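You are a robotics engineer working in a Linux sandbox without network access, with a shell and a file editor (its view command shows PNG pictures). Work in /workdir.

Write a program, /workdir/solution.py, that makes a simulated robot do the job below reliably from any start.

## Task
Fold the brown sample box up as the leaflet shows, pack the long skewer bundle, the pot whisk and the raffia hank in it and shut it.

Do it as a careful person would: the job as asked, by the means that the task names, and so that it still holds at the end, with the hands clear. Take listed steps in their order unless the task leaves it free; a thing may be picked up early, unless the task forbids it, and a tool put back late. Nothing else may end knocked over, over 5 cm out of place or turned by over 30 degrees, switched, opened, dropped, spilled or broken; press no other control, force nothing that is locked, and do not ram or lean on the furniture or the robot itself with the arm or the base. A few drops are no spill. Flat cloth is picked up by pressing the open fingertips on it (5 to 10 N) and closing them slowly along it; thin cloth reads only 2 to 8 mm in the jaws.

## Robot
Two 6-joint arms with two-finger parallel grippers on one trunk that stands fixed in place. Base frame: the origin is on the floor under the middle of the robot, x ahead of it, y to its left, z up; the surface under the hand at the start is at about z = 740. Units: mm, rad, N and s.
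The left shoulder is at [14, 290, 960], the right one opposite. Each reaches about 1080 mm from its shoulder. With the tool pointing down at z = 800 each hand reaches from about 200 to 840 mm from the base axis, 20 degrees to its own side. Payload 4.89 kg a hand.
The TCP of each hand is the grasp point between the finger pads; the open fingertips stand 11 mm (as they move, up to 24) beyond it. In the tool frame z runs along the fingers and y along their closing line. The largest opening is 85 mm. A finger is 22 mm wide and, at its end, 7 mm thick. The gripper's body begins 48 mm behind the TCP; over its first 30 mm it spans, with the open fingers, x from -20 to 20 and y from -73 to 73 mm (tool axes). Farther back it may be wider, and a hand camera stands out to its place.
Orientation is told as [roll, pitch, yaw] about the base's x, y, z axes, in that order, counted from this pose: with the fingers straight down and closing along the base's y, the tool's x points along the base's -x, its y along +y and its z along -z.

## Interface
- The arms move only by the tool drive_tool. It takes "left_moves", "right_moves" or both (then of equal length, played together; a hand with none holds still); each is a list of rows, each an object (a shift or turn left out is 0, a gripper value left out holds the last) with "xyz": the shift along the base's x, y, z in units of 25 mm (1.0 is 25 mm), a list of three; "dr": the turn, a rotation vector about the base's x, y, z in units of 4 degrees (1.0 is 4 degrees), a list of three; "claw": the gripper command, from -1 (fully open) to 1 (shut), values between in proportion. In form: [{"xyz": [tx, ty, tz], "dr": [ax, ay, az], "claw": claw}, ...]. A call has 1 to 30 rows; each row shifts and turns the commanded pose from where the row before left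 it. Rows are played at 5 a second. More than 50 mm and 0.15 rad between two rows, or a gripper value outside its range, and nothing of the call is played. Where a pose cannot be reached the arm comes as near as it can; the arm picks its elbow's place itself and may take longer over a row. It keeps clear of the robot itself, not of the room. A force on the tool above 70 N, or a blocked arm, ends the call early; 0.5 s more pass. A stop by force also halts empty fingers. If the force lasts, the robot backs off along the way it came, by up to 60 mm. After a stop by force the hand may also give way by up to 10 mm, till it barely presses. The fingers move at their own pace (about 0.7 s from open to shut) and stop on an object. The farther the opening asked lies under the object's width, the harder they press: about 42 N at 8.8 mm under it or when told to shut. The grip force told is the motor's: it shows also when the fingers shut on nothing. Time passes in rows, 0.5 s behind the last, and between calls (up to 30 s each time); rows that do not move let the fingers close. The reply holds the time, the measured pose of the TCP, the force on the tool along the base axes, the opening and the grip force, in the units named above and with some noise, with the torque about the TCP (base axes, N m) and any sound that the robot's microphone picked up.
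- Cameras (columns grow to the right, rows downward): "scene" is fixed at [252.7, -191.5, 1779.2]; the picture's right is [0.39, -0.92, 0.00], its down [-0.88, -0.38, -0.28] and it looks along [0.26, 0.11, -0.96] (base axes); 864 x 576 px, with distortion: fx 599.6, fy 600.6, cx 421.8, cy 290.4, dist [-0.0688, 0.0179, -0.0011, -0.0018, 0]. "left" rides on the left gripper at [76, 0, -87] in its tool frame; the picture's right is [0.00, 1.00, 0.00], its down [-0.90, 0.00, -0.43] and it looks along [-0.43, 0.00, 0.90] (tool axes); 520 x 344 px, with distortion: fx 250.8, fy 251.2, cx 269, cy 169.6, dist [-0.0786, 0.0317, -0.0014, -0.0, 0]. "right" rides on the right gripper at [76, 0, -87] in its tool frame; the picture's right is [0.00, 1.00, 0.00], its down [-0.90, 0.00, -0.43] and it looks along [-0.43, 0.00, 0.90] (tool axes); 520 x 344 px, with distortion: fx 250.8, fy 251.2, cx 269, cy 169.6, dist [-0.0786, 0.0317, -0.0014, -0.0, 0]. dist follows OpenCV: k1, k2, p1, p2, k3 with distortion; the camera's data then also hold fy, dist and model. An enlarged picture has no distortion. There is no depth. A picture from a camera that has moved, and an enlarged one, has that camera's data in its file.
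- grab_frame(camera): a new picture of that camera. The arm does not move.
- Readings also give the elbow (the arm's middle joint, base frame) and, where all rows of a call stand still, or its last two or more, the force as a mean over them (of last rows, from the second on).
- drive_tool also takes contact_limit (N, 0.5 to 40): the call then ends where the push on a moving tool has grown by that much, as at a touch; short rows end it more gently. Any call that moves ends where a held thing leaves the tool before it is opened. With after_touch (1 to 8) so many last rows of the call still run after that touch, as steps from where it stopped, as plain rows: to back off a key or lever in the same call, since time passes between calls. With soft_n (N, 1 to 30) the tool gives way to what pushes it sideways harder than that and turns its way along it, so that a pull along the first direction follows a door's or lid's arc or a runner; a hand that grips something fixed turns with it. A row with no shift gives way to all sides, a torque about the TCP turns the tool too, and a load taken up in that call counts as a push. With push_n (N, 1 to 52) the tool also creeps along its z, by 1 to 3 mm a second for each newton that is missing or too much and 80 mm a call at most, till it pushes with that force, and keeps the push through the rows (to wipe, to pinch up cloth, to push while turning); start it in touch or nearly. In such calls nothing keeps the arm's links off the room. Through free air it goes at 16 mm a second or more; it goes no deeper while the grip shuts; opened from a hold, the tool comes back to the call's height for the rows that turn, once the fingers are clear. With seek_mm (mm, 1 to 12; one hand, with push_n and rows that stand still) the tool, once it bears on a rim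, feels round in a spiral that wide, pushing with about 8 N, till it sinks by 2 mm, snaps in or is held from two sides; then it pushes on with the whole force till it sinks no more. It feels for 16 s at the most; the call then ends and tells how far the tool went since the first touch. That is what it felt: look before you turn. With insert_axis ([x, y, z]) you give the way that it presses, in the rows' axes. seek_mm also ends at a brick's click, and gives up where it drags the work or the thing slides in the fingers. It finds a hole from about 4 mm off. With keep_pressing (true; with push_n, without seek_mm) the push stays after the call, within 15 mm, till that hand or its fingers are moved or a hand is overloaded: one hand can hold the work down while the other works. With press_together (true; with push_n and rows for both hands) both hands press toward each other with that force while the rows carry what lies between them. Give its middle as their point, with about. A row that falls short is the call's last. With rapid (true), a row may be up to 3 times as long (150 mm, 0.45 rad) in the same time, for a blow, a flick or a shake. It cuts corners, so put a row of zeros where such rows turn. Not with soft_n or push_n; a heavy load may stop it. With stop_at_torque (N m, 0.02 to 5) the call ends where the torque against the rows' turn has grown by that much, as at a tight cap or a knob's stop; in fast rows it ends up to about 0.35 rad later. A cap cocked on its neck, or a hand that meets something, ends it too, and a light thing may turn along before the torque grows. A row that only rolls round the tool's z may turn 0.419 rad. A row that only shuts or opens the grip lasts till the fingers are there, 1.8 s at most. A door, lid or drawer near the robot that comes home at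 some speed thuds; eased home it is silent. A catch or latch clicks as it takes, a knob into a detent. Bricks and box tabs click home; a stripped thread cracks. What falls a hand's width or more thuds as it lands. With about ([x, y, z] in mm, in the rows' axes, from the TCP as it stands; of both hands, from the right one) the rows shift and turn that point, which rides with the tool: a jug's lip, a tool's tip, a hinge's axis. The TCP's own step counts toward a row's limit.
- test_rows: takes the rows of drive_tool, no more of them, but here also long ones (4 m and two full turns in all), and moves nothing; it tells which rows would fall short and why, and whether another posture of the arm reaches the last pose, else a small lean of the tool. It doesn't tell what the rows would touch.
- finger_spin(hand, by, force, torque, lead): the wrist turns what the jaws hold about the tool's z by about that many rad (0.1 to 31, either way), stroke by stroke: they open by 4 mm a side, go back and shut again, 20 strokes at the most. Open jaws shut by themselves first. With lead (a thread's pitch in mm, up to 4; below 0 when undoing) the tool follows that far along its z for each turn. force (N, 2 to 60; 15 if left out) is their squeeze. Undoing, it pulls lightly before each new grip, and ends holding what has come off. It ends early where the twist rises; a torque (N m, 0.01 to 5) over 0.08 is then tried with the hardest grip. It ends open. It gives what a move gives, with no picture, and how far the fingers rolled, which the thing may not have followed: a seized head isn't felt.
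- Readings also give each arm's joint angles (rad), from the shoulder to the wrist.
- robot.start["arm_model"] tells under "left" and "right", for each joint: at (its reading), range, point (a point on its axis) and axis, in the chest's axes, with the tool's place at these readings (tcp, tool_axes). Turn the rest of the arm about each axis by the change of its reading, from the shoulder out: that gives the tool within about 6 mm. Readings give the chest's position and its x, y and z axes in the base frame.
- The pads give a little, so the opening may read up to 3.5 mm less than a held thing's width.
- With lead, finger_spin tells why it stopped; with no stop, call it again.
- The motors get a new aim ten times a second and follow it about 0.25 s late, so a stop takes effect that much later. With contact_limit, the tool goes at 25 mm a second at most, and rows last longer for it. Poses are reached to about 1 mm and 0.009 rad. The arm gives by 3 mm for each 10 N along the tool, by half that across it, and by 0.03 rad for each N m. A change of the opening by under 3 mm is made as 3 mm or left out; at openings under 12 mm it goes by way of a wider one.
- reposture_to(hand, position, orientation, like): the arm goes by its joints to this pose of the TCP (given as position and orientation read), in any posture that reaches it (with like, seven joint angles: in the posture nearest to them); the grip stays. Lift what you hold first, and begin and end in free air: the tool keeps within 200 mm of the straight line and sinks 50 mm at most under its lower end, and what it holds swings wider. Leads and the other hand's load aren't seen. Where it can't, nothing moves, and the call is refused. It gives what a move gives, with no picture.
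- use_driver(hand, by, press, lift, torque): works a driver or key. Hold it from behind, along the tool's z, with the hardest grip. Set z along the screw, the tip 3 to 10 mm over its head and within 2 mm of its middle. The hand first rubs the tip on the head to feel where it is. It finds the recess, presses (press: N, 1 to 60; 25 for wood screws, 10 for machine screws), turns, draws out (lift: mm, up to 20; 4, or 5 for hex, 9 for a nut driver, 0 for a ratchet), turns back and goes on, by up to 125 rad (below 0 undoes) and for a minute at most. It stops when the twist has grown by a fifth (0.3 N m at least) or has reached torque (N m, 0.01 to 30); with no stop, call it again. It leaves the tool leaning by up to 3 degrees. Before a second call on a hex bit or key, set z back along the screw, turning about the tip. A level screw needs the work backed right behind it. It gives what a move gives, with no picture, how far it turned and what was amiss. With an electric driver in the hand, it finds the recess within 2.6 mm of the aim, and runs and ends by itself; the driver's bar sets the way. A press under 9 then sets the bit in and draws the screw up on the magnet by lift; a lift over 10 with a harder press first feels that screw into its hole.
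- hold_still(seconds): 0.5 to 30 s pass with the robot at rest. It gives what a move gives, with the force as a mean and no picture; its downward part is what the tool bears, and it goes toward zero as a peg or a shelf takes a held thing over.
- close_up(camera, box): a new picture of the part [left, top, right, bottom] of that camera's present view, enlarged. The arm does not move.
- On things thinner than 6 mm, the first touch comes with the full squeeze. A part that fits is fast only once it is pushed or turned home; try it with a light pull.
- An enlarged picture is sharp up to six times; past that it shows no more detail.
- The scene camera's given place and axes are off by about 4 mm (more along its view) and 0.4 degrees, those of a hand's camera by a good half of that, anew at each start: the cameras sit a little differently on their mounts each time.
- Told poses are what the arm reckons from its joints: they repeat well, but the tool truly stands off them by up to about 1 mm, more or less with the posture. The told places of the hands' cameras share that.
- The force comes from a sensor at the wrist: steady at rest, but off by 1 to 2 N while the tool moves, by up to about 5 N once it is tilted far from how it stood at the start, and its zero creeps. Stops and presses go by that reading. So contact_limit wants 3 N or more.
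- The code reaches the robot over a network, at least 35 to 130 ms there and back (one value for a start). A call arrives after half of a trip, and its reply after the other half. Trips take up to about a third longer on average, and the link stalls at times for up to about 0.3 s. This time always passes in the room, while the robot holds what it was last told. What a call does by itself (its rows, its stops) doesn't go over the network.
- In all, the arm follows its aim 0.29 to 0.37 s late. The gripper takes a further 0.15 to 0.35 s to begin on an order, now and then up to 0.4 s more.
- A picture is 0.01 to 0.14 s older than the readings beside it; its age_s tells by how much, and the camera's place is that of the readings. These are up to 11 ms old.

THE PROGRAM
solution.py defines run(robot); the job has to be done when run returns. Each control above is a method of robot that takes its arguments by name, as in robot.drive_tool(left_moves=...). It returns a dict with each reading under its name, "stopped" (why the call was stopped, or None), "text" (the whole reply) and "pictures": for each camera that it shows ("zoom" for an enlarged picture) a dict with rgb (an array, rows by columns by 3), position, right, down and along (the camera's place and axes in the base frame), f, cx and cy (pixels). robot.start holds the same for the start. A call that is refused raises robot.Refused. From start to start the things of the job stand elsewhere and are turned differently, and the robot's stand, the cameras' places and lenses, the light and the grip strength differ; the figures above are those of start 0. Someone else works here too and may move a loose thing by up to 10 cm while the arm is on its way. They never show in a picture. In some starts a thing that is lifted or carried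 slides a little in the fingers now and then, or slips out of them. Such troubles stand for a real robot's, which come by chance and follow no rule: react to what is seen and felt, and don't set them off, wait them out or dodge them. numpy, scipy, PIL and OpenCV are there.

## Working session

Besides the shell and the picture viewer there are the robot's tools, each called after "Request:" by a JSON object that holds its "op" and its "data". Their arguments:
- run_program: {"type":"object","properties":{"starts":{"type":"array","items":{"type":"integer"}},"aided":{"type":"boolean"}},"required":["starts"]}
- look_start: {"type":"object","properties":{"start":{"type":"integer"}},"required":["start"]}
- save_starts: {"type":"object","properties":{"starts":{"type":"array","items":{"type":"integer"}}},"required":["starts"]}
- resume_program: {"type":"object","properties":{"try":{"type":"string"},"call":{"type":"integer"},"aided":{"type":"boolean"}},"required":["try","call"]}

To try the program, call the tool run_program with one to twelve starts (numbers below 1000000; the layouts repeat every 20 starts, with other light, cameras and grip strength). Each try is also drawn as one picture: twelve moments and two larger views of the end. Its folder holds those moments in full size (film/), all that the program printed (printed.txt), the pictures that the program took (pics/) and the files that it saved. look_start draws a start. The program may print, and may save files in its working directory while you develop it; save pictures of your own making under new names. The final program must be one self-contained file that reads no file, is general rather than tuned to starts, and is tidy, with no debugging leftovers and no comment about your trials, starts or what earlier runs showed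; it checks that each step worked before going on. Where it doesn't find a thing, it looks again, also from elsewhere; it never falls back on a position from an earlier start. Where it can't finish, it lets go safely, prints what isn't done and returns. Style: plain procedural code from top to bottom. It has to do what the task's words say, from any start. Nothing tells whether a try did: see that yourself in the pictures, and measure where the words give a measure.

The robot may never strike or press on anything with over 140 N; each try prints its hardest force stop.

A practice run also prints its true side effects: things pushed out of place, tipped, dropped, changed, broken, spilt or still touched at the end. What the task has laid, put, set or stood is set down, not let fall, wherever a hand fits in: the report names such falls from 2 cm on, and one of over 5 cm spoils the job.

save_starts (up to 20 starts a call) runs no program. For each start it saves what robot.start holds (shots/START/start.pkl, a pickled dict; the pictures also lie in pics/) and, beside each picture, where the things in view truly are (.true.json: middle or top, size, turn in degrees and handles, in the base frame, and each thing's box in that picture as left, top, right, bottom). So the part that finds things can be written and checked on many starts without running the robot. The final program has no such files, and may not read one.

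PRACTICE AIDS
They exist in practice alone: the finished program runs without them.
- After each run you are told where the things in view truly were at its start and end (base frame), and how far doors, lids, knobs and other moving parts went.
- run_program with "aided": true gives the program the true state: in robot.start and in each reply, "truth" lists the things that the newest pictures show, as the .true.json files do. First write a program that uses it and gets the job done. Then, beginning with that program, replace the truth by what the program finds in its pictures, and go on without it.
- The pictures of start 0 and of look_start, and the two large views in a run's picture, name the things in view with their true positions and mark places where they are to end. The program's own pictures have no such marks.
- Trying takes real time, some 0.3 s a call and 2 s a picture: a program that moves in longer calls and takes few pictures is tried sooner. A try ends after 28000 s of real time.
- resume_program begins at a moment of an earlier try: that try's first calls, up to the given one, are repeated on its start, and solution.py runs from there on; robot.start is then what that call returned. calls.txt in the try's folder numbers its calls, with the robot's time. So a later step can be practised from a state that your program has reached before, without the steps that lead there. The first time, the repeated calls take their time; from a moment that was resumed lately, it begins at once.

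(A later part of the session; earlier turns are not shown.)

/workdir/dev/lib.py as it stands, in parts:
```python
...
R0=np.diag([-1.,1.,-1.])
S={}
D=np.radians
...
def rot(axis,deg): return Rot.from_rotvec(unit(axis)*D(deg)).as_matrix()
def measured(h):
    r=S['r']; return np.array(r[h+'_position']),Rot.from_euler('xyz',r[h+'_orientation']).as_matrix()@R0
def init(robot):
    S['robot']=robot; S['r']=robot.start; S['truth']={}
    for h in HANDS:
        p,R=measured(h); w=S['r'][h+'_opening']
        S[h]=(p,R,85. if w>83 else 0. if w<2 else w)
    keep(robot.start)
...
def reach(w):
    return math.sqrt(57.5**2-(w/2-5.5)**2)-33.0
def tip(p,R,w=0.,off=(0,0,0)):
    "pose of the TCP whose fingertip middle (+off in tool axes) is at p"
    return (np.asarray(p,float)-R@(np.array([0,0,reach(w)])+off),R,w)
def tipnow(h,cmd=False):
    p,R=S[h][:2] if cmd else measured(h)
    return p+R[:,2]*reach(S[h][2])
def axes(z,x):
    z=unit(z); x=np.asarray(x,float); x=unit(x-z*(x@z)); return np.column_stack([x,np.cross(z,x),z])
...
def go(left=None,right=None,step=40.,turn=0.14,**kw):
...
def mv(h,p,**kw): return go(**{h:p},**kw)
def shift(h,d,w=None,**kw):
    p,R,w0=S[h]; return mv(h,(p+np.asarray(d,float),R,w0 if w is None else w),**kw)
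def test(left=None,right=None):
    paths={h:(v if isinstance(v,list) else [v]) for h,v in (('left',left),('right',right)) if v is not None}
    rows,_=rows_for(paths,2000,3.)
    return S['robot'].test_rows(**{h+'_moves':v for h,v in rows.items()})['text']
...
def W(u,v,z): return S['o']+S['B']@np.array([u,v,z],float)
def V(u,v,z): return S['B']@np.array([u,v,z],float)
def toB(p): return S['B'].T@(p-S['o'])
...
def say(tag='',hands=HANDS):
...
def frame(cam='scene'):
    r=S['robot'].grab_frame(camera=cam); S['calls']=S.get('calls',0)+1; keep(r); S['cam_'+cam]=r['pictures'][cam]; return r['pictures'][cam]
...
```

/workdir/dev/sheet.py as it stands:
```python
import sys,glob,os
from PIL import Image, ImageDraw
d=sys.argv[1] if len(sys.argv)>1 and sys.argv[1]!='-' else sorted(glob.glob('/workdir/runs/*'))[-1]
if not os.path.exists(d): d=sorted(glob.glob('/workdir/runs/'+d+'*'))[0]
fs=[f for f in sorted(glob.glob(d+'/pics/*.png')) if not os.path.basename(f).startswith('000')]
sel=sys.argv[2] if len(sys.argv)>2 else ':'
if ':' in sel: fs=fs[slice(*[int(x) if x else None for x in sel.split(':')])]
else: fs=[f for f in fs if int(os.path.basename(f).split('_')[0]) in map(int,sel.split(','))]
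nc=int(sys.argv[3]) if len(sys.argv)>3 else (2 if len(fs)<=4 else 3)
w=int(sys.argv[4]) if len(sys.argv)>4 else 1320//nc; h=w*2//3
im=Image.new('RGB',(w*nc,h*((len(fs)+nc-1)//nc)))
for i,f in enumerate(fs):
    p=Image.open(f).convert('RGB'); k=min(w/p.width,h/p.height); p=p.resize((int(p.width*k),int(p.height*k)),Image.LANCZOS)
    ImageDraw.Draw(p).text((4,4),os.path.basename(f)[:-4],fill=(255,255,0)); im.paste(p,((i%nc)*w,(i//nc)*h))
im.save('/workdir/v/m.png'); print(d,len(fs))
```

```bash
cd /workdir; head -4 runs/003_start0/printed.txt; python3 dev/sheet.py
```

```text
[0] start: L tip[15.7, -41.7, 310.7] e[0.0, 0.0, 0.0] F[0.0, 0.0, 0.0] w85.2 R tip[87.0, -543.9, 273.9] e[0.0, 0.0, 0.0] F[0.0, 0.0, 0.0] w85.2 | box [534.0, 143.0, 741.0] 2.0 tilt 0 
[1] above: L tip[0.4, 30.6, 119.3] e[0.4, 0.6, -0.7] F[2.7, -0.6, 0.2] w0.0 R tip[-167.4, -249.9, 149.7] e[0.0, 0.1, -0.3] F[0.6, 0.2, -0.2] w0.0 | box [534.0, 143.0, 741.0] 2.0 tilt 0 
[2] low: L tip[0.6, 30.2, 19.1] e[0.6, 0.2, -0.9] F[1.7, -0.3, 0.9] w0.0 R tip[-167.3, -250.2, 149.9] e[0.1, -0.3, -0.1] F[0.4, 0.1, -0.1] w0.0 | box [534.0, 143.0, 741.0] 2.0 tilt 0 
  STOP: stopped in row 11 (left hand): the force on the tool changed by as much as was asked; the commanded pose now lies on the row's line, as far along as the tool got
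/workdir/runs/003_start0 4
```

View /workdir/v/m.png

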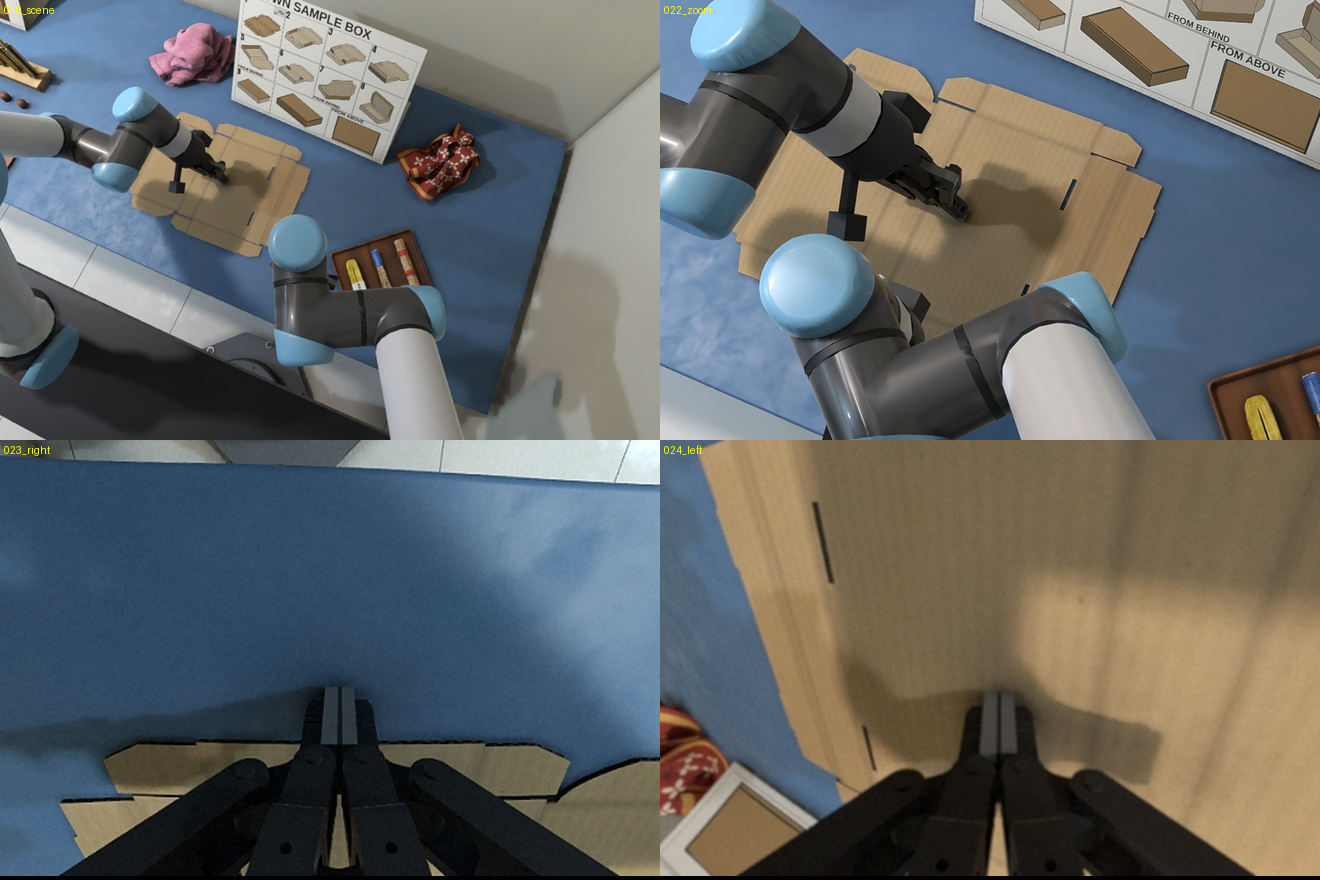

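```bash
cd /workdir; cat runs/003_start0/calls.txt | sed -n 12,16p; cat > solution.py <<'EOF'
exec(open('/workdir/dev/lib.py').read())
def run(robot):
    init(robot); S['o']=np.array([534,143,740.]); S['B']=rot((0,0,1),1.8); say('start')
    shift('left',(0,0,-5)); say('press')
    RR=S['right'][1]
    def P(u,z): return tip(W(u-11,0,z),RR)
    mv('right',P(-153,0.8)); say('near')
    for u in (-151,-150,-149,-148):
        mv('right',P(u,0.8)); say('push',['right'])
    for a in (5,10,20,30):
        mv('right',P(-111.5-36.3*math.cos(D(a)),0.8+38.3*math.sin(D(a))*0.8),step=2); say('a%d'%a,['right'])
    frame('left')
    def fold(a):
        h=22 if a<=90 else None
        if a<=90: return P(-111.5-h/math.tan(D(a))-1.5/math.sin(D(a)),1.5+h)
        return P(-111.5-24*math.cos(D(a))-1.5*math.sin(D(a)),1.5+24*math.sin(D(a))-1.5*math.cos(D(a)))
    for top in (60,90,110,130,150):
        mv('right',[fold(a) for a in range(40,top+1,10)],step=5); say('fold%d'%top,['right'])
        if top==90: frame('left')
        mv('right',[fold(a) for a in range(top,30,-10)]+[P(-155,20)],step=10); say('free',['right'])
    robot.hold_still(seconds=10); shift('right',(0,0,0)); say('later')
    frame('left')
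EOF
```

```text
12 17.2 s drive_tool
13 18.1 s drive_tool
14 18.9 s drive_tool
15 19.8 s drive_tool
16 20.6 s drive_tool
```

Request:
{"op": "resume_program", "data": {"try": "003_start0", "call": 15, "aided": true}}

```text
start 0: the program ran to its end; ended at 70 s after 25 calls; force stops 0; side effects: sample box is still touched; picture: runs/004_start0/film.png
truly, at the start (base frame, mm): brown sample box middle [534.0, 143.0, 741.0], turned 2.0 degrees; long skewer bundle middle [497.0, -311.0, 755.0], turned 41.0 degrees; brown sample box inside top [534.0, 145.0, 743.0], turned 2.0 degrees; pot whisk middle [459.0, -265.0, 753.0], turned 41.0 degrees; raffia hank middle [419.0, -220.0, 753.0], turned 41.0 degrees; napkin middle [795.0, -300.0, 767.0], its own corners [[794.0, -337.0, 740.0], [844.0, -298.0, 741.0], [762.0, -174.0, 749.0], [694.0, -282.0, 740.0]], 22% lying open; brown sample box front wall middle [537.0, 55.0, 741.0], turned to -0.0 degrees (shut 90.0, open 0.0); brown sample box wall top middle [538.0, 33.0, 741.0], turned to -0.0 degrees (shut 90.0, open 0.0); brown sample box inner wall middle [538.0, 11.0, 741.0], turned to 0.0 degrees (shut 90.0, open 0.0); brown sample box right side middle [664.0, 148.0, 741.0], turned to 0.0 degrees (shut 90.0, open 0.0); brown sample box right front ear middle [667.0, 59.0, 741.0], turned to 0.0 degrees (shut 90.0, open 0.0); brown sample box back wall middle [531.0, 232.0, 741.0], turned to -0.0 degrees (shut 90.0, open 0.0); brown sample box left side middle [403.0, 139.0, 741.0], turned to 0.0 degrees (shut 90.0, open 0.0); brown sample box left front ear middle [407.0, 50.0, 741.0], turned to 0.0 degrees (shut 90.0, open 0.0); goods tray middle [458.0, -266.0, 746.0], turned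 41.0 degrees; brown sample box right back ear middle [661.0, 235.0, 741.0], turned to 0.0 degrees (shut 90.0, open 0.0)
truly, at the end (base frame, mm): brown sample box middle [535.0, 144.0, 741.0], turned 2.0 degrees; long skewer bundle middle [497.0, -311.0, 755.0], turned 41.0 degrees; brown sample box inside top [535.0, 145.0, 743.0], turned 2.0 degrees; pot whisk middle [459.0, -265.0, 753.0], turned 41.0 degrees; raffia hank middle [419.0, -220.0, 753.0], turned 41.0 degrees; brown sample box back wall middle [531.0, 232.0, 742.0], turned to 0.0 degrees (shut 90.0, open 0.0); brown sample box left side middle [404.0, 139.0, 742.0], turned to 0.2 degrees (shut 90.0, open 0.0); brown sample box left front ear middle [408.0, 50.0, 742.0], turned to 0.0 degrees (shut 90.0, open 0.0); brown sample box left back ear middle [401.0, 226.0, 742.0], turned to 0.0 degrees (shut 90.0, open 0.0); brown sample box front wall middle [538.0, 55.0, 742.0], turned to 0.0 degrees (shut 90.0, open 0.0); brown sample box lid middle [529.0, 315.0, 742.0], turned to -0.0 degrees (shut 90.0, open 0.0); brown sample box right side middle [665.0, 148.0, 742.0], turned to 0.0 degrees (shut 90.0, open 0.0); brown sample box right back ear middle [662.0, 236.0, 742.0], turned to 0.0 degrees (shut 90.0, open 0.0); brown sample box wall top middle [539.0, 33.0, 742.0], turned to -0.0 degrees (shut 90.0, open 0.0); brown sample box inner wall middle [539.0, 11.0, 742.0], turned to -0.0 degrees (shut 90.0, open 0.0); brown sample box right lid wing middle [649.0, 322.0, 742.0], turned to 0.0 degrees (shut 90.0, open 0.0)
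truly, parts that move: brown sample box front wall turns from 90 (shut) to 0 (open) degrees: -0 at the start, -0 to -0 on the way, 0 at the end; brown sample box wall top turns from 90 (shut) to 0 (open) degrees: -0 at the start, -0 to -0 on the way, -0 at the end; brown sample box inner wall turns from 90 (shut) to 0 (open) degrees: 0 at the start, 0 to 0 on the way, -0 at the end; brown sample box right side turns from 90 (shut) to 0 (open) degrees: 0 at the start, 0 to 0 on the way, 0 at the end; brown sample box right front ear turns from 90 (shut) to 0 (open) degrees: 0 at the start, 0 to 0 on the way, 0 at the end; brown sample box back wall turns from 90 (shut) to 0 (open) degrees: -0 at the start, -0 to -0 on the way, 0 at the end; brown sample box left side turns from 90 (shut) to 0 (open) degrees: 0 at the start, 0 to 0.2 on the way, 0.2 at the end; brown sample box left front ear turns from 90 (shut) to 0 (open) degrees: 0 at the start, 0 to 0 on the way, 0 at the end
tilt 0 
[2] near: L tip[0.9, 30.5, 3.1] e[-0.1, 0.0, 4.1] F[-0.2, -0.6, 12.0] w0.0 R tip[-163.7, 0.5, 1.0] e[0.2, 0.5, 0.2] F[0.0, 0.1, 0.0] w0.0 | box [534.0, 143.0, 741.0] 2.0 tilt 0 
[3] push: R tip[-161.7, 0.3, 1.2] e[0.2, 0.3, 0.4] F[-0.1, 0.5, 0.0] w0.0 | box [534.0, 143.0, 741.0] 2.0 tilt 0 
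[4] push: R tip[-160.9, 0.6, 1.2] e[0.0, 0.6, 0.4] F[0.0, 0.1, -0.2] w0.0 | box [534.0, 143.0, 741.0] 2.0 tilt 0 
[5] push: R tip[-160.0, -0.1, 1.2] e[0.0, -0.1, 0.4] F[-0.9, 0.2, -0.5] w0.0 | box [534.0, 143.0, 741.0] 2.0 tilt 0 
[6] push: R tip[-160.0, 0.3, 1.3] e[-1.0, 0.2, 0.5] F[-2.5, -0.0, -0.6] w0.0 | box [534.0, 143.0, 741.0] 2.0 tilt 0 
[7] a5: R tip[-157.4, -0.0, 3.8] e[1.3, 0.0, 0.3] F[-0.1, 0.4, -0.5] w0.0 | box [535.0, 144.0, 741.0] 2.0 tilt 0 
[8] a10: R tip[-158.0, -0.2, 5.8] e[0.3, -0.2, -0.4] F[0.2, 0.1, -0.3] w0.0 | box [535.0, 144.0, 741.0] 2.0 tilt 0 
[9] a20: R tip[-156.3, -0.2, 11.5] e[0.4, -0.2, 0.2] F[0.1, 0.1, -0.5] w0.0 | box [535.0, 144.0, 741.0] 2.0 tilt 0 
[10] a30: R tip[-153.6, -0.4, 16.5] e[0.4, -0.4, 0.3] F[0.1, 0.3, -0.5] w0.0 | box [535.0, 144.0, 741.0] 2.0 tilt 0 
[12] fold60: R tip[-137.1, -0.3, 23.5] e[-0.1, -0.3, -0.0] F[-0.4, 0.2, -0.5] w0.0 | box [535.0, 144.0, 741.0] 2.0 tilt 0 
[13] free: R tip[-165.6, -0.2, 20.2] e[0.3, -0.2, 0.2] F[0.2, -0.2, 0.0] w0.0 | box [535.0, 144.0, 741.0] 2.0 tilt 0 
[14] fold90: R tip[-123.6, -0.2, 23.3] e[0.4, -0.2, -0.2] F[0.2, 0.4, -0.2] w0.0 | box [535.0, 144.0, 741.0] 2.0 tilt 0 
[16] free: R tip[-165.7, -0.4, 20.5] e[0.2, -0.4, 0.5] F[0.5, 0.3, -0.5] w0.0 | box [535.0, 144.0, 741.0] 2.0 tilt 0 
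[17] fold110: R tip[-115.7, -0.1, 24.9] e[-0.0, -0.1, 0.3] F[-0.2, 0.0, -0.3] w0.0 | box [535.0, 144.0, 741.0] 2.0 tilt 0 
[18] free: R tip[-165.9, -0.8, 19.7] e[0.0, -0.8, -0.3] F[0.0, 0.0, -0.2] w0.0 | box [535.0, 144.0, 741.0] 2.0 tilt 0 
[19] fold130: R tip[-108.3, -0.6, 21.2] e[-0.1, -0.6, 0.3] F[-0.1, 0.2, -0.4] w0.0 | box [535.0, 144.0, 741.0] 2.0 tilt 0 
[20] free: R tip[-165.9, -0.3, 20.3] e[0.0, -0.3, 0.3] F[0.5, 0.2, -0.1] w0.0 | box [535.0, 144.0, 741.0] 2.0 tilt 0 
[21] fold150: R tip[-102.9, -0.5, 14.8] e[-0.5, -0.5, -0.0] F[-0.2, 0.2, 0.3] w0.0 | box [535.0, 144.0, 741.0] 2.0 tilt 0 
[22] free: R tip[-166.5, -1.1, 19.5] e[-0.6, -1.1, -0.5] F[0.6, 0.5, -0.1] w0.0 | box [535.0, 144.0, 741.0] 2.0 tilt 0 
[23] later: L tip[1.4, 30.6, 3.1] e[0.4, 0.1, 4.1] F[1.1, -0.1, 11.5] w0.0 R tip[-166.4, -1.1, 19.5] e[-0.4, -1.1, -0.5] F[0.5, 0.1, 0.0] w0.0 | box [535.0, 144.0, 741.0] 2.0 tilt 0
```

```bash
cd /workdir; cat > solution.py <<'EOF'
exec(open('/workdir/dev/lib.py').read())
def short(tag):
    r=S['r']; T=S['truth']
    print(tag,np.round(toB(tipnow('right')),1),np.round(S['B'].T@r['right_contact_force'],1),'LS',T['left side']['now'],T['brown sample box']['centre'])
def run(robot):
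    init(robot); S['o']=np.array([534,143,740.]); S['B']=rot((0,0,1),1.8)
    shift('left',(0,0,-10)); say('press',['left'])
    RR=S['right'][1]
    for name,R,w,off,dep in [('xface',RR,0,(-11,0,0),3),('xface',RR,0,(-11,0,0),6),('yface',rot((0,0,1),-90)@RR,0,(0,7,0),5),('xtilt20',rot(V(0,1,0),-20)@RR,0,(-11,0,0),5)]:
        def P(u,z): return tip(W(u,0,z),R,w,off)
        mv('right',[P(-160,40),P(-154,6)]); mv('right',P(-152,0.5),step=3)
        mv('right',P(-149.8+dep,0.5),step=2); short(name+' push')
        for a in (4,8,16,30):
            mv('right',P(-111.5-(38.3-dep)*math.cos(D(a)),0.5+38.3*math.sin(D(a))),step=2); short(' a%d'%a)
        frame('left')
        mv('right',P(-160,25)); short(' free')
        if S['truth']['left side']['now']>5: break
EOF
```

```text
(no output)
```

Request:
{"op": "resume_program", "data": {"try": "003_start0", "call": 15, "aided": true}}

```text
start 0: the program ran to its end; ended at 65 s after 37 calls; force stops 1, the hardest at 70 N; side effects: sample box is still touched; picture: runs/005_start0/film.png
truly, at the start (base frame, mm): brown sample box middle [534.0, 143.0, 741.0], turned 2.0 degrees; long skewer bundle middle [497.0, -311.0, 755.0], turned 41.0 degrees; brown sample box inside top [534.0, 145.0, 743.0], turned 2.0 degrees; pot whisk middle [459.0, -265.0, 753.0], turned 41.0 degrees; raffia hank middle [419.0, -220.0, 753.0], turned 41.0 degrees; napkin middle [795.0, -300.0, 767.0], its own corners [[794.0, -337.0, 740.0], [844.0, -298.0, 741.0], [762.0, -174.0, 749.0], [694.0, -282.0, 740.0]], 22% lying open; brown sample box front wall middle [537.0, 55.0, 741.0], turned to -0.0 degrees (shut 90.0, open 0.0); brown sample box wall top middle [538.0, 33.0, 741.0], turned to -0.0 degrees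 (shut 90.0, open 0.0); brown sample box inner wall middle [538.0, 11.0, 741.0], turned to 0.0 degrees (shut 90.0, open 0.0); brown sample box right side middle [664.0, 148.0, 741.0], turned to 0.0 degrees (shut 90.0, open 0.0); brown sample box right front ear middle [667.0, 59.0, 741.0], turned to 0.0 degrees (shut 90.0, open 0.0); brown sample box back wall middle [531.0, 232.0, 741.0], turned to -0.0 degrees (shut 90.0, open 0.0); brown sample box left side middle [403.0, 139.0, 741.0], turned to 0.0 degrees (shut 90.0, open 0.0); brown sample box left front ear middle [407.0, 50.0, 741.0], turned to 0.0 degrees (shut 90.0, open 0.0); goods tray middle [458.0, -266.0, 746.0], turned 41.0 degrees; brown sample box right back ear middle [661.0, 235.0, 741.0], turned to 0.0 degrees (shut 90.0, open 0.0)
truly, at the end (base frame, mm): brown sample box middle [536.0, 144.0, 741.0], turned 2.0 degrees; long skewer bundle middle [497.0, -311.0, 755.0], turned 41.0 degrees; brown sample box inside top [536.0, 145.0, 743.0], turned 2.0 degrees; pot whisk middle [459.0, -265.0, 753.0], turned 41.0 degrees; raffia hank middle [419.0, -220.0, 753.0], turned 41.0 degrees; brown sample box back wall middle [533.0, 232.0, 742.0], turned to 0.0 degrees (shut 90.0, open 0.0); brown sample box left side middle [405.0, 139.0, 742.0], turned to 0.1 degrees (shut 90.0, open 0.0); brown sample box left back ear middle [402.0, 226.0, 742.0], turned to 0.0 degrees (shut 90.0, open 0.0); brown sample box left front ear middle [409.0, 50.0, 742.0], turned to 0.0 degrees (shut 90.0, open 0.0); brown sample box front wall middle [539.0, 55.0, 742.0], turned to 0.0 degrees (shut 90.0, open 0.0); brown sample box lid middle [529.0, 315.0, 742.0], turned to -0.0 degrees (shut 90.0, open 0.0);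 brown sample box right side middle [666.0, 148.0, 742.0], turned to 0.0 degrees (shut 90.0, open 0.0); brown sample box right back ear middle [663.0, 236.0, 742.0], turned to 0.1 degrees (shut 90.0, open 0.0); brown sample box wall top middle [540.0, 33.0, 742.0], turned to -0.0 degrees (shut 90.0, open 0.0); brown sample box inner wall middle [541.0, 11.0, 742.0], turned to -0.0 degrees (shut 90.0, open 0.0); brown sample box right lid wing middle [650.0, 322.0, 742.0], turned to 0.0 degrees (shut 90.0, open 0.0)
truly, parts that move: brown sample box front wall turns from 90 (shut) to 0 (open) degrees: -0 at the start, -0 to -0 on the way, 0 at the end; brown sample box wall top turns from 90 (shut) to 0 (open) degrees: -0 at the start, -0 to -0 on the way, -0 at the end; brown sample box inner wall turns from 90 (shut) to 0 (open) degrees: 0 at the start, 0 to 0 on the way, -0 at the end; brown sample box right side turns from 90 (shut) to 0 (open) degrees: 0 at the start, 0 to 0 on the way, 0 at the end; brown sample box right front ear turns from 90 (shut) to 0 (open) degrees: 0 at the start, 0 to 0 on the way, 0 at the end; brown sample box back wall turns from 90 (shut) to 0 (open) degrees: -0 at the start, -0 to -0 on the way, 0 at the end; brown sample box left side turns from 90 (shut) to 0 (open) degrees: 0 at the start, 0 to 5.4 on the way, 0.1 at the end; brown sample box left front ear turns from 90 (shut) to 0 (open) degrees: 0 at the start, 0 to 0 on the way, 0 at the end
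[1] press: L tip[0.8, 30.5, 2.7] e[-0.2, 0.1, 8.6] F[-3.1, -0.0, 25.7] w0.0 | box [534.0, 143.0, 741.0] 2.0 tilt 0 
xface push [-159.8    0.2    0.8] [-5.  -0.4  1.3] LS -0.0 [534.0, 143.0, 741.0]
 a4 [-159.6    0.3    2.2] [-4.2  0.8 -1.4] LS 2.1 [534.0, 143.0, 741.0]
 a8 [-157.8    0.4    6. ] [-0.1  0.3 -0.4] LS 1.2 [534.0, 143.0, 741.0]
 a16 [-156.6   -0.    11. ] [ 0.   0.2 -0.8] LS 1.2 [534.0, 143.0, 741.0]
 a30 [-153.3    0.4   19.9] [ 0.   0.2 -0.6] LS 1.2 [534.0, 143.0, 741.0]
 free [-171.5    0.2   25.7] [ 0.3  0.3 -0.6] LS 1.2 [534.0, 143.0, 741.0]
xface push [-1.585e+02  1.000e-01  3.000e-01] [-8.6  1.   0.7] LS 0.0 [535.0, 144.0, 741.0]
 a4 [-158.1    0.2    1.8] [-7.4  0.2 -1.4] LS 2.8 [536.0, 144.0, 741.0]
 a8 [-157.9    0.     3.8] [-6.8  0.  -2. ] LS 5.4 [536.0, 144.0, 741.0]
 a16 [-153.9    0.3   10.7] [ 0.3  0.2 -0.6] LS 0.8 [536.0, 144.0, 741.0]
 a30 [-151.4    0.    19.4] [ 0.3  0.3 -0.9] LS 0.8 [536.0, 144.0, 741.0]
 free [-171.5    0.    24.9] [0.2 0.1 0. ] LS 0.8 [536.0, 144.0, 741.0]
yface push [-152.8    0.2    0.3] [-0.9 -0.2  0. ] LS 0.0 [536.0, 144.0, 741.0]
 a4 [-152.3    0.3    2.9] [0.  0.2 0. ] LS 0.1 [536.0, 144.0, 741.0]
 a8 [-152.7    0.2    5.9] [ 0.1  0.4 -0.3] LS 0.1 [536.0, 144.0, 741.0]
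 a16 [-151.7   -0.5   11.4] [ 0.1  0.1 -0.3] LS 0.1 [536.0, 144.0, 741.0]
 a30 [-1.484e+02 -1.000e-01  1.930e+01] [ 0.2  0.1 -0.6] LS 0.1 [536.0, 144.0, 741.0]
 free [-167.8    0.3   24.1] [ 0.1  0.1 -0.1] LS 0.1 [536.0, 144.0, 741.0]
  STOP: stopped in row 13 (right hand): the force on the tool passed its limit at 70 N (the readings are from after the stop); the commanded pose is now the measured one
xtilt20 push [-158.     1.8    3.4] [-9.8 -0.2 15.7] LS 0.1 [536.0, 144.0, 741.0]
 a4 [-157.     1.7    3.6] [-6.5  1.7 10.5] LS 0.1 [536.0, 144.0, 741.0]
 a8 [-155.6    1.     3.5] [-2.1  1.1  4.1] LS 0.1 [536.0, 144.0, 741.0]
 a16 [-154.5    0.3    6.7] [-1.1  0.   0. ] LS 0.1 [536.0, 144.0, 741.0]
 a30 [-152.1   -0.4   15.6] [-0.6  0.1  0.1] LS 0.1 [536.0, 144.0, 741.0]
 free [-171.4   -0.5   20.6] [-0.3 -0.1 -0.1] LS 0.1 [536.0, 144.0, 741.0]
```

```bash
cd /workdir; echo "np.set_printoptions(suppress=True,precision=2,linewidth=200)" >> dev/lib.py; cat > solution.py <<'EOF'
exec(open('/workdir/dev/lib.py').read())
def short(tag,h):
    r=S['r']; T=S['truth']
    print(tag,np.round(toB(tipnow(h)),1),np.round(S['B'].T@r[h+'_contact_force'],1),T['brown sample box']['centre'],T['brown sample box']['yaw'])
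def run(robot):
    init(robot); S['o']=np.array([534,143,740.]); S['B']=rot((0,0,1),1.8)
    shift('left',(0,0,-12)); say('press',['left'])
    RR=S['right'][1]
    mv('right',[tip(W(-170,0,20),RR),tip(W(-130,0,20),RR),tip(W(-130,0,1),RR)],step=10); short('on card','right')
    for i in range(3):
        shift('right',V(4,0,0),step=2); short(' drag','right')
    shift('right',(0,0,30)); shift('left',(0,0,8)); short('left','left')
    for i in range(3):
        shift('left',V(-4,0,0),step=2); short(' drag','left')
    # pictures of the right hand from the left camera
    go(left=tip(W(0,150,200),RR),right=tip(W(-100,-200,200),RR))
    RL=rot((1,0,0),-90)@rot((0,0,1),-90)@R0
    RL=axes((0,-1,0.47),(0,0,1))
    print(test(left=(np.array([480,200,1000.]),RL,85)))
    go(left=(np.array([480,250,1000.]),RL,85))
    c=frame('left'); tgt=c['position']+c['along']*330+c['down']*-60
    print(c['along'],tgt)
    for R,w in ((R0,0),(rot((0,0,1),90)@R0,0),(rot((0,0,1),90)@R0,85)):
        go(right=(tgt-[0,0,50],R,w)); shift('right',(0,0,0)); print(measured('right')[0])
        robot.close_up(camera='left',box=[150,40,390,200])
    robot.grab_frame(camera='left')
EOF
```

```text
(no output)
```

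Request:
{"op": "resume_program", "data": {"try": "003_start0", "call": 15, "aided": true}}

```text
start 0: the program ran to its end; ended at 50 s after 24 calls; force stops 0; side effects: none; picture: runs/006_start0/film.png
truly, at the start (base frame, mm): brown sample box middle [534.0, 143.0, 741.0], turned 2.0 degrees; long skewer bundle middle [497.0, -311.0, 755.0], turned 41.0 degrees; brown sample box inside top [534.0, 145.0, 743.0], turned 2.0 degrees; pot whisk middle [459.0, -265.0, 753.0], turned 41.0 degrees; raffia hank middle [419.0, -220.0, 753.0], turned 41.0 degrees; napkin middle [795.0, -300.0, 767.0], its own corners [[794.0, -337.0, 740.0], [844.0, -298.0, 741.0], [762.0, -174.0, 749.0], [694.0, -282.0, 740.0]], 22% lying open; brown sample box front wall middle [537.0, 55.0, 741.0], turned to -0.0 degrees (shut 90.0, open 0.0); brown sample box wall top middle [538.0, 33.0, 741.0], turned to -0.0 degrees (shut 90.0, open 0.0); brown sample box inner wall middle [538.0, 11.0, 741.0], turned to 0.0 degrees (shut 90.0, open 0.0); brown sample box right side middle [664.0, 148.0, 741.0], turned to 0.0 degrees (shut 90.0, open 0.0); brown sample box right front ear middle [667.0, 59.0, 741.0], turned to 0.0 degrees (shut 90.0, open 0.0); brown sample box back wall middle [531.0, 232.0, 741.0], turned to -0.0 degrees (shut 90.0, open 0.0); brown sample box left side middle [403.0, 139.0, 741.0], turned to 0.0 degrees (shut 90.0, open 0.0); brown sample box left front ear middle [407.0, 50.0, 741.0], turned to 0.0 degrees (shut 90.0, open 0.0); goods tray middle [458.0, -266.0, 746.0], turned 41.0 degrees; brown sample box right back ear middle [661.0, 235.0, 741.0], turned to 0.0 degrees (shut 90.0, open 0.0)
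truly, at the end (base frame, mm): brown sample box middle [524.0, 144.0, 742.0], turned 2.0 degrees; long skewer bundle middle [497.0, -311.0, 755.0], turned 41.0 degrees; brown sample box inside top [524.0, 146.0, 743.0], turned 2.0 degrees; pot whisk middle [459.0, -265.0, 753.0], turned 41.0 degrees; raffia hank middle [419.0, -220.0, 753.0], turned 41.0 degrees; brown sample box back wall middle [521.0, 233.0, 742.0], turned to 0.0 degrees (shut 90.0, open 0.0); brown sample box lid middle [518.0, 316.0, 742.0], turned to -0.0 degrees (shut 90.0, open 0.0); brown sample box left back ear middle [390.0, 228.0, 742.0], turned to 0.0 degrees (shut 90.0, open 0.0); brown sample box left lid wing middle [397.0, 314.0, 742.0], turned to 0.0 degrees (shut 90.0, open 0.0); brown sample box left side middle [393.0, 140.0, 742.0], turned to 0.0 degrees (shut 90.0, open 0.0); brown sample box lid flap middle [515.0, 394.0, 741.0], turned to 0.0 degrees (shut 90.0, open 0.0); brown sample box wall top middle [527.0, 34.0, 742.0], turned to -0.0 degrees (shut 90.0, open 0.0); brown sample box inner wall middle [528.0, 12.0, 742.0], turned to -0.0 degrees (shut 90.0, open 0.0); brown sample box front wall middle [527.0, 56.0, 742.0], turned to 0.0 degrees (shut 90.0, open 0.0); brown sample box left front ear middle [396.0, 51.0, 742.0], turned to 0.0 degrees (shut 90.0, open 0.0); brown sample box right back ear middle [651.0, 236.0, 742.0], turned to 0.0 degrees (shut 90.0, open 0.0)
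truly, parts that move: brown sample box front wall turns from 90 (shut) to 0 (open) degrees: -0 at the start, -0 to -0 on the way, 0 at the end; brown sample box wall top turns from 90 (shut) to 0 (open) degrees: -0 at the start, -0 to -0 on the way, -0 at the end; brown sample box inner wall turns from 90 (shut) to 0 (open) degrees: 0 at the start, 0 to 0 on the way, -0 at the end; brown sample box right side turns from 90 (shut) to 0 (open) degrees: 0 at the start, 0 to 0 on the way, 0 at the end; brown sample box right front ear turns from 90 (shut) to 0 (open) degrees: 0 at the start, 0 to 0 on the way, 0 at the end; brown sample box back wall turns from 90 (shut) to 0 (open) degrees: -0 at the start, -0 to -0 on the way, 0 at the end; brown sample box left side turns from 90 (shut) to 0 (open) degrees: 0 at the start, 0 to 0 on the way, 0 at the end; brown sample box left front ear turns from 90 (shut) to 0 (open) degrees: 0 at the start, 0 to 0 on the way, 0 at the end
[1] press: L tip[0.8, 30.5, 2.7] e[-0.2, 0.1, 10.6] F[-4.5, 0.2, 30.2] w0.0 | box [534.0, 143.0, 741.0] 2.0 tilt 0 
on card [-130.2   -0.7    2.5] [-0.4 -1.4  4. ] [534.0, 143.0, 741.0] 2.0
 drag [-126.4    0.3    2.8] [-1.4  0.7  1.7] [534.0, 143.0, 741.0] 2.0
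 drag [-122.3    0.3    2.5] [-2.5  0.4  4.1] [534.0, 143.0, 741.0] 2.0
 drag [-119.1    0.5    2.6] [-2.8  0.1  4.5] [534.0, 143.0, 741.0] 2.0
left [ 1.2 30.7  3.1] [-0.2 -0.8 10.2] [534.0, 143.0, 741.0] 2.0
 drag [-0.9 30.8  3.2] [ 6.2 -1.   9.5] [532.0, 143.0, 741.0] 2.0
 drag [-4.5 30.7  3.3] [ 6.  -0.5 10.1] [529.0, 144.0, 741.0] 2.0
 drag [-8.6 30.8  3.1] [ 6.4 -0.1  9.7] [525.0, 143.0, 741.0] 2.0
every row is in reach
[ 0.   -1.   -0.01] [ 481.6    30.57 1087.26]
[ 482.9   30.2 1037.5]
[ 482.8   30.7 1037.6]
[ 482.8   30.7 1037.6]
```

```bash
cd /workdir; python3 dev/sheet.py - -4: 2 864
```

```text
/workdir/runs/006_start0 4
```

View /workdir/v/m.png

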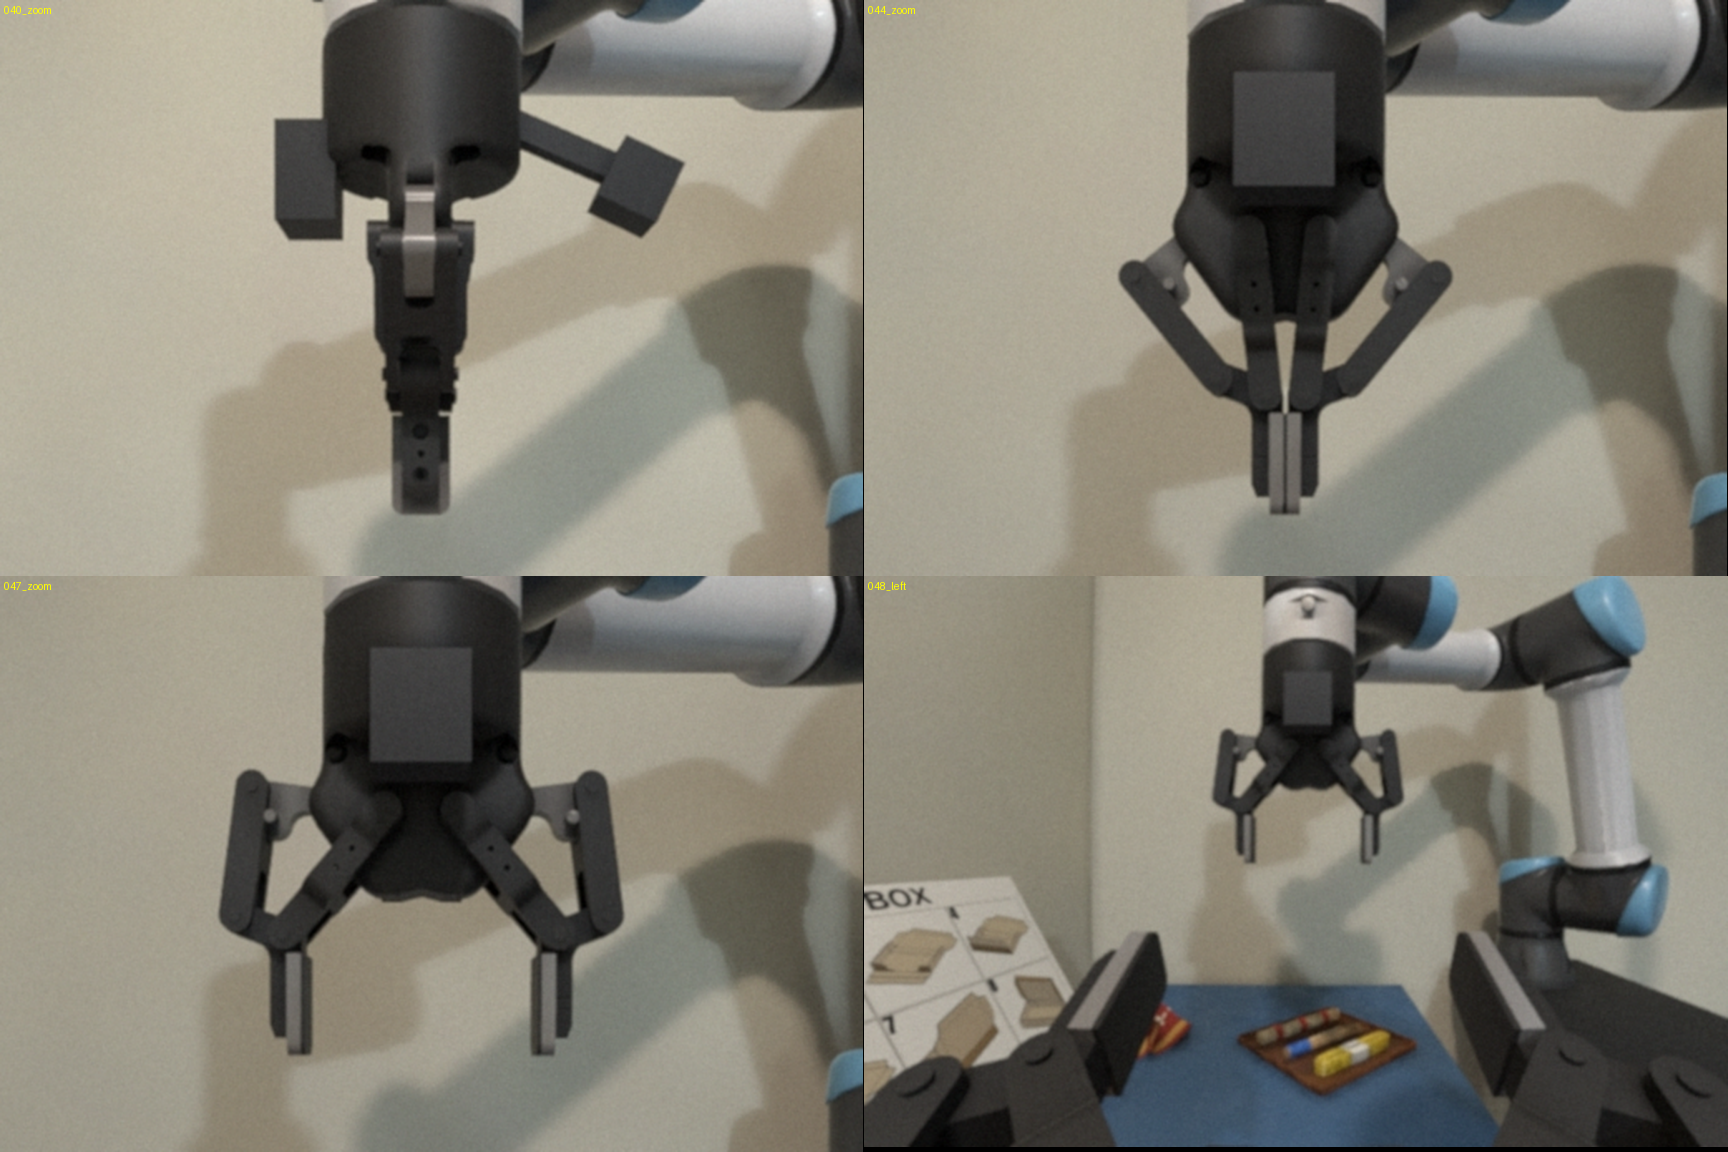

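```bash
cd /workdir
cat > solution.py <<'EOF'
exec(open('/workdir/dev/lib.py').read())
def short(tag):
    r=S['r']; T=S['truth']
    print(tag,np.round(toB(tipnow('right')),1),np.round(S['B'].T@r['right_contact_force'],1),'LS',T['left side']['now'],T['brown sample box']['centre'][0])
def run(robot):
    init(robot); S['o']=np.array([534,143,740.]); S['B']=rot((0,0,1),1.8)
    shift('left',(0,0,-12))
    RR=S['right'][1]; RY=rot((0,0,1),-90)@RR
    for name,R,tilt,w,off,th,dep in [('x',RR,3,0,(-11,0,0),22,5),('y',RY,5,0,(0,5.5,0),11,6),('in',RY,5,60,(0,-30,0),6,6),('x',RR,5,0,(-11,0,0),22,7)]:
        R=rot(V(0,1,0),-tilt)@R; z0=th*math.sin(D(tilt))-0.2
        du=S['truth']['brown sample box']['centre'][0]-534
        def P(u,z): return tip(W(u+du,0,z),R,w,off)
        mv('right',[P(-160,40),P(-154,8)]); mv('right',P(-153,z0),step=3)
        mv('right',P(-149.8+dep,z0),step=2); short(name+' push')
        for a in (6,12,20,30):
            mv('right',P(-111.5-(38.3-dep)*math.cos(D(a)),z0+36*math.sin(D(a))),step=4); short(' a%d'%a)
        mv('right',P(-160,18)); short(' free')
        if S['truth']['left side']['now']>5: break
EOF
```

```text
(no output)
```

Request:
{"op": "resume_program", "data": {"try": "003_start0", "call": 15, "aided": true}}

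```text
start 0: the program ran to its end; ended at 60 s after 33 calls; force stops 0; side effects: sample box is still touched; picture: runs/007_start0/film.png
truly, at the start (base frame, mm): brown sample box middle [534.0, 143.0, 741.0], turned 2.0 degrees; long skewer bundle middle [497.0, -311.0, 755.0], turned 41.0 degrees; brown sample box inside top [534.0, 145.0, 743.0], turned 2.0 degrees; pot whisk middle [459.0, -265.0, 753.0], turned 41.0 degrees; raffia hank middle [419.0, -220.0, 753.0], turned 41.0 degrees; napkin middle [795.0, -300.0, 767.0], its own corners [[794.0, -337.0, 740.0], [844.0, -298.0, 741.0], [762.0, -174.0, 749.0], [694.0, -282.0, 740.0]], 22% lying open; brown sample box front wall middle [537.0, 55.0, 741.0], turned to -0.0 degrees (shut 90.0, open 0.0); brown sample box wall top middle [538.0, 33.0, 741.0], turned to -0.0 degrees (shut 90.0, open 0.0); brown sample box inner wall middle [538.0, 11.0, 741.0], turned to 0.0 degrees (shut 90.0, open 0.0); brown sample box right side middle [664.0, 148.0, 741.0], turned to 0.0 degrees (shut 90.0, open 0.0); brown sample box right front ear middle [667.0, 59.0, 741.0], turned to 0.0 degrees (shut 90.0, open 0.0); brown sample box back wall middle [531.0, 232.0, 741.0], turned to -0.0 degrees (shut 90.0, open 0.0); brown sample box left side middle [403.0, 139.0, 741.0], turned to 0.0 degrees (shut 90.0, open 0.0); brown sample box left front ear middle [407.0, 50.0, 741.0], turned to 0.0 degrees (shut 90.0, open 0.0); goods tray middle [458.0, -266.0, 746.0], turned 41.0 degrees; brown sample box right back ear middle [661.0, 235.0, 741.0], turned to 0.0 degrees (shut 90.0, open 0.0)
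truly, at the end (base frame, mm): brown sample box middle [537.0, 144.0, 741.0], turned 2.0 degrees; long skewer bundle middle [497.0, -311.0, 755.0], turned 41.0 degrees; brown sample box inside top [537.0, 145.0, 743.0], turned 2.0 degrees; pot whisk middle [459.0, -265.0, 753.0], turned 41.0 degrees; raffia hank middle [419.0, -220.0, 753.0], turned 41.0 degrees; brown sample box back wall middle [534.0, 232.0, 742.0], turned to 0.0 degrees (shut 90.0, open 0.0); brown sample box left side middle [406.0, 139.0, 741.0], turned to 0.0 degrees (shut 90.0, open 0.0); brown sample box left back ear middle [403.0, 226.0, 742.0], turned to 0.1 degrees (shut 90.0, open 0.0); brown sample box left front ear middle [410.0, 50.0, 742.0], turned to 0.0 degrees (shut 90.0, open 0.0); brown sample box front wall middle [540.0, 55.0, 742.0], turned to 0.0 degrees (shut 90.0, open 0.0); brown sample box lid middle [530.0, 315.0, 742.0], turned to -0.0 degrees (shut 90.0, open 0.0); brown sample box right side middle [667.0, 149.0, 742.0], turned to 0.0 degrees (shut 90.0, open 0.0); brown sample box right back ear middle [664.0, 236.0, 742.0], turned to 0.1 degrees (shut 90.0, open 0.0); brown sample box wall top middle [541.0, 33.0, 742.0], turned to -0.0 degrees (shut 90.0, open 0.0); brown sample box inner wall middle [542.0, 11.0, 742.0], turned to -0.0 degrees (shut 90.0, open 0.0); brown sample box right lid wing middle [651.0, 322.0, 742.0], turned to 0.0 degrees (shut 90.0, open 0.0)
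truly, parts that move: brown sample box front wall turns from 90 (shut) to 0 (open) degrees: -0 at the start, -0 to -0 on the way, 0 at the end; brown sample box wall top turns from 90 (shut) to 0 (open) degrees: -0 at the start, -0 to -0 on the way, -0 at the end; brown sample box inner wall turns from 90 (shut) to 0 (open) degrees: 0 at the start, 0 to 0 on the way, -0 at the end; brown sample box right side turns from 90 (shut) to 0 (open) degrees: 0 at the start, 0 to 0 on the way, 0 at the end; brown sample box right front ear turns from 90 (shut) to 0 (open) degrees: 0 at the start, 0 to 0 on the way, 0 at the end; brown sample box back wall turns from 90 (shut) to 0 (open) degrees: -0 at the start, -0 to -0 on the way, 0 at the end; brown sample box left side turns from 90 (shut) to 0 (open) degrees: 0 at the start, 0 to 14 on the way, 0 at the end; brown sample box left front ear turns from 90 (shut) to 0 (open) degrees: 0 at the start, 0 to 0 on the way, 0 at the end
x push [-159.3    0.3    0.8] [-8.5 -1.3  1.1] LS -0.0 534.0
 a6 [-158.9    0.1    3.4] [-7.7 -0.8 -1.4] LS 4.4 535.0
 a12 [-155.3    0.1    8.4] [-0.1  0.1 -0.4] LS 0.6 535.0
 a20 [-154.3    0.4   13.1] [-0.1  0.3 -0.7] LS 0.6 535.0
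 a30 [-152.     0.4   18.9] [-0.1 -0.1 -0.7] LS 0.6 535.0
 free [-172.2    0.2   18. ] [0.4 0.1 0. ] LS 0.6 535.0
y push [-149.6    0.7    2.3] [-2.9 -0.3  4.2] LS -0.0 535.0
 a6 [-148.5    0.1    3.6] [-0.3  0.3 -0.4] LS 0.0 535.0
 a12 [-148.1    0.2    8.1] [-0.2  0.  -0.4] LS 0.0 535.0
 a20 [-146.7   -0.2   12.8] [-0.2  0.2 -0.4] LS 0.0 535.0
 a30 [-144.2    0.    18. ] [-0.3  0.5 -0.4] LS 0.0 535.0
 free [-165.    -0.2   17.3] [ 0.   0.5 -0.6] LS 0.0 535.0
in push [-116.9    0.5    2.3] [-7.5 -0.4  1.1] LS 0.0 535.0
 a6 [-116.7    0.3    5. ] [-6.7  0.1 -1.3] LS 3.7 535.0
 a12 [-116.3    0.3    8.1] [-6.4  0.1 -2.3] LS 8.5 535.0
 a20 [-114.8    0.1   12.6] [-7.2  1.1 -2.8] LS 14.0 535.0
 a30 [-109.3    0.5   20.5] [-0.1  0.  -0.4] LS 0.0 536.0
 free [-129.8    0.4   19.8] [ 0.1 -0.2 -0.4] LS 0.0 536.0
x push [-157.4    0.4    0.7] [-12.4  -0.8   1.7] LS -0.0 536.0
 a6 [-156.8    0.3    2.9] [-10.8  -1.   -1.2] LS 3.3 537.0
 a12 [-156.1    0.5    7.1] [-9.9 -0.7 -1.5] LS 8.8 537.0
 a20 [-150.8    0.6   12.9] [-0.4  0.3 -0.5] LS -0.0 537.0
 a30 [-148.5    0.4   18.4] [ 0.1  0.2 -0.2] LS -0.0 537.0
 free [-170.2    0.2   17. ] [ 0.   0.3 -0.3] LS 0.0 537.0
```

```bash
cd /workdir; cat > solution.py <<'EOF'
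exec(open('/workdir/dev/lib.py').read())
def short(tag):
    r=S['r']; T=S['truth']
    print(tag,np.round(toB(tipnow('right')),1),np.round(S['B'].T@r['right_contact_force'],1),'LS',T['left side']['now'],T['brown sample box']['centre'][0],T['left front ear']['now'])
def run(robot):
    init(robot); S['o']=np.array([534,143,740.]); S['B']=rot((0,0,1),1.8)
    shift('left',(0,0,-14))
    RR=S['right'][1]; RY=rot((0,0,1),-90)@RR
    tilt,w,off,th,dep=6,60,(0,-30,0),6,11
    R=rot(V(0,1,0),-tilt)@RY; z0=0.2
    def P(u,z): return tip(W(u,0,z),R,w,off)
    mv('right',[P(-160,40),P(-154,8)]); mv('right',P(-153,z0),step=3)
    mv('right',P(-149.8+dep,z0),step=2); short('push')
    for a in (6,12,20,30,40,50):
        mv('right',P(-111.5-(38.3-dep)*math.cos(D(a)),z0+(38.3-dep*0.6)*math.sin(D(a))),step=4); short(' a%d'%a)
    mv('right',[P(-150,22),P(-160,18)],step=3); short(' free')
    if S['truth']['left side']['now']<5: return
    def P(u,z): return tip(W(u-11,0,z),RR)
    mv('right',[tip(W(-125,0,70),R,w),P(-170,70),P(-160,1)])
    def fold(a):
        r=24
        return P(-111.5-r*math.cos(D(a))-1.5*math.sin(D(a)),1.5+r*math.sin(D(a))-1.5*math.cos(D(a)))
    mv('right',P(-145,2),step=4)
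    for top in (60,90,110,130,150,165):
        mv('right',[fold(a) for a in range(30,top+1,15)]+[fold(top)],step=8); short('fold%d'%top)
        mv('right',[fold(a) for a in range(top,20,-15)]+[P(-150,8)],step=10); short(' free')
    robot.hold_still(seconds=10); shift('right',(0,0,0)); short('later')
    robot.hold_still(seconds=30); shift('right',(0,0,0)); short('later')
    frame('left')
EOF
```

```text
(no output)
```

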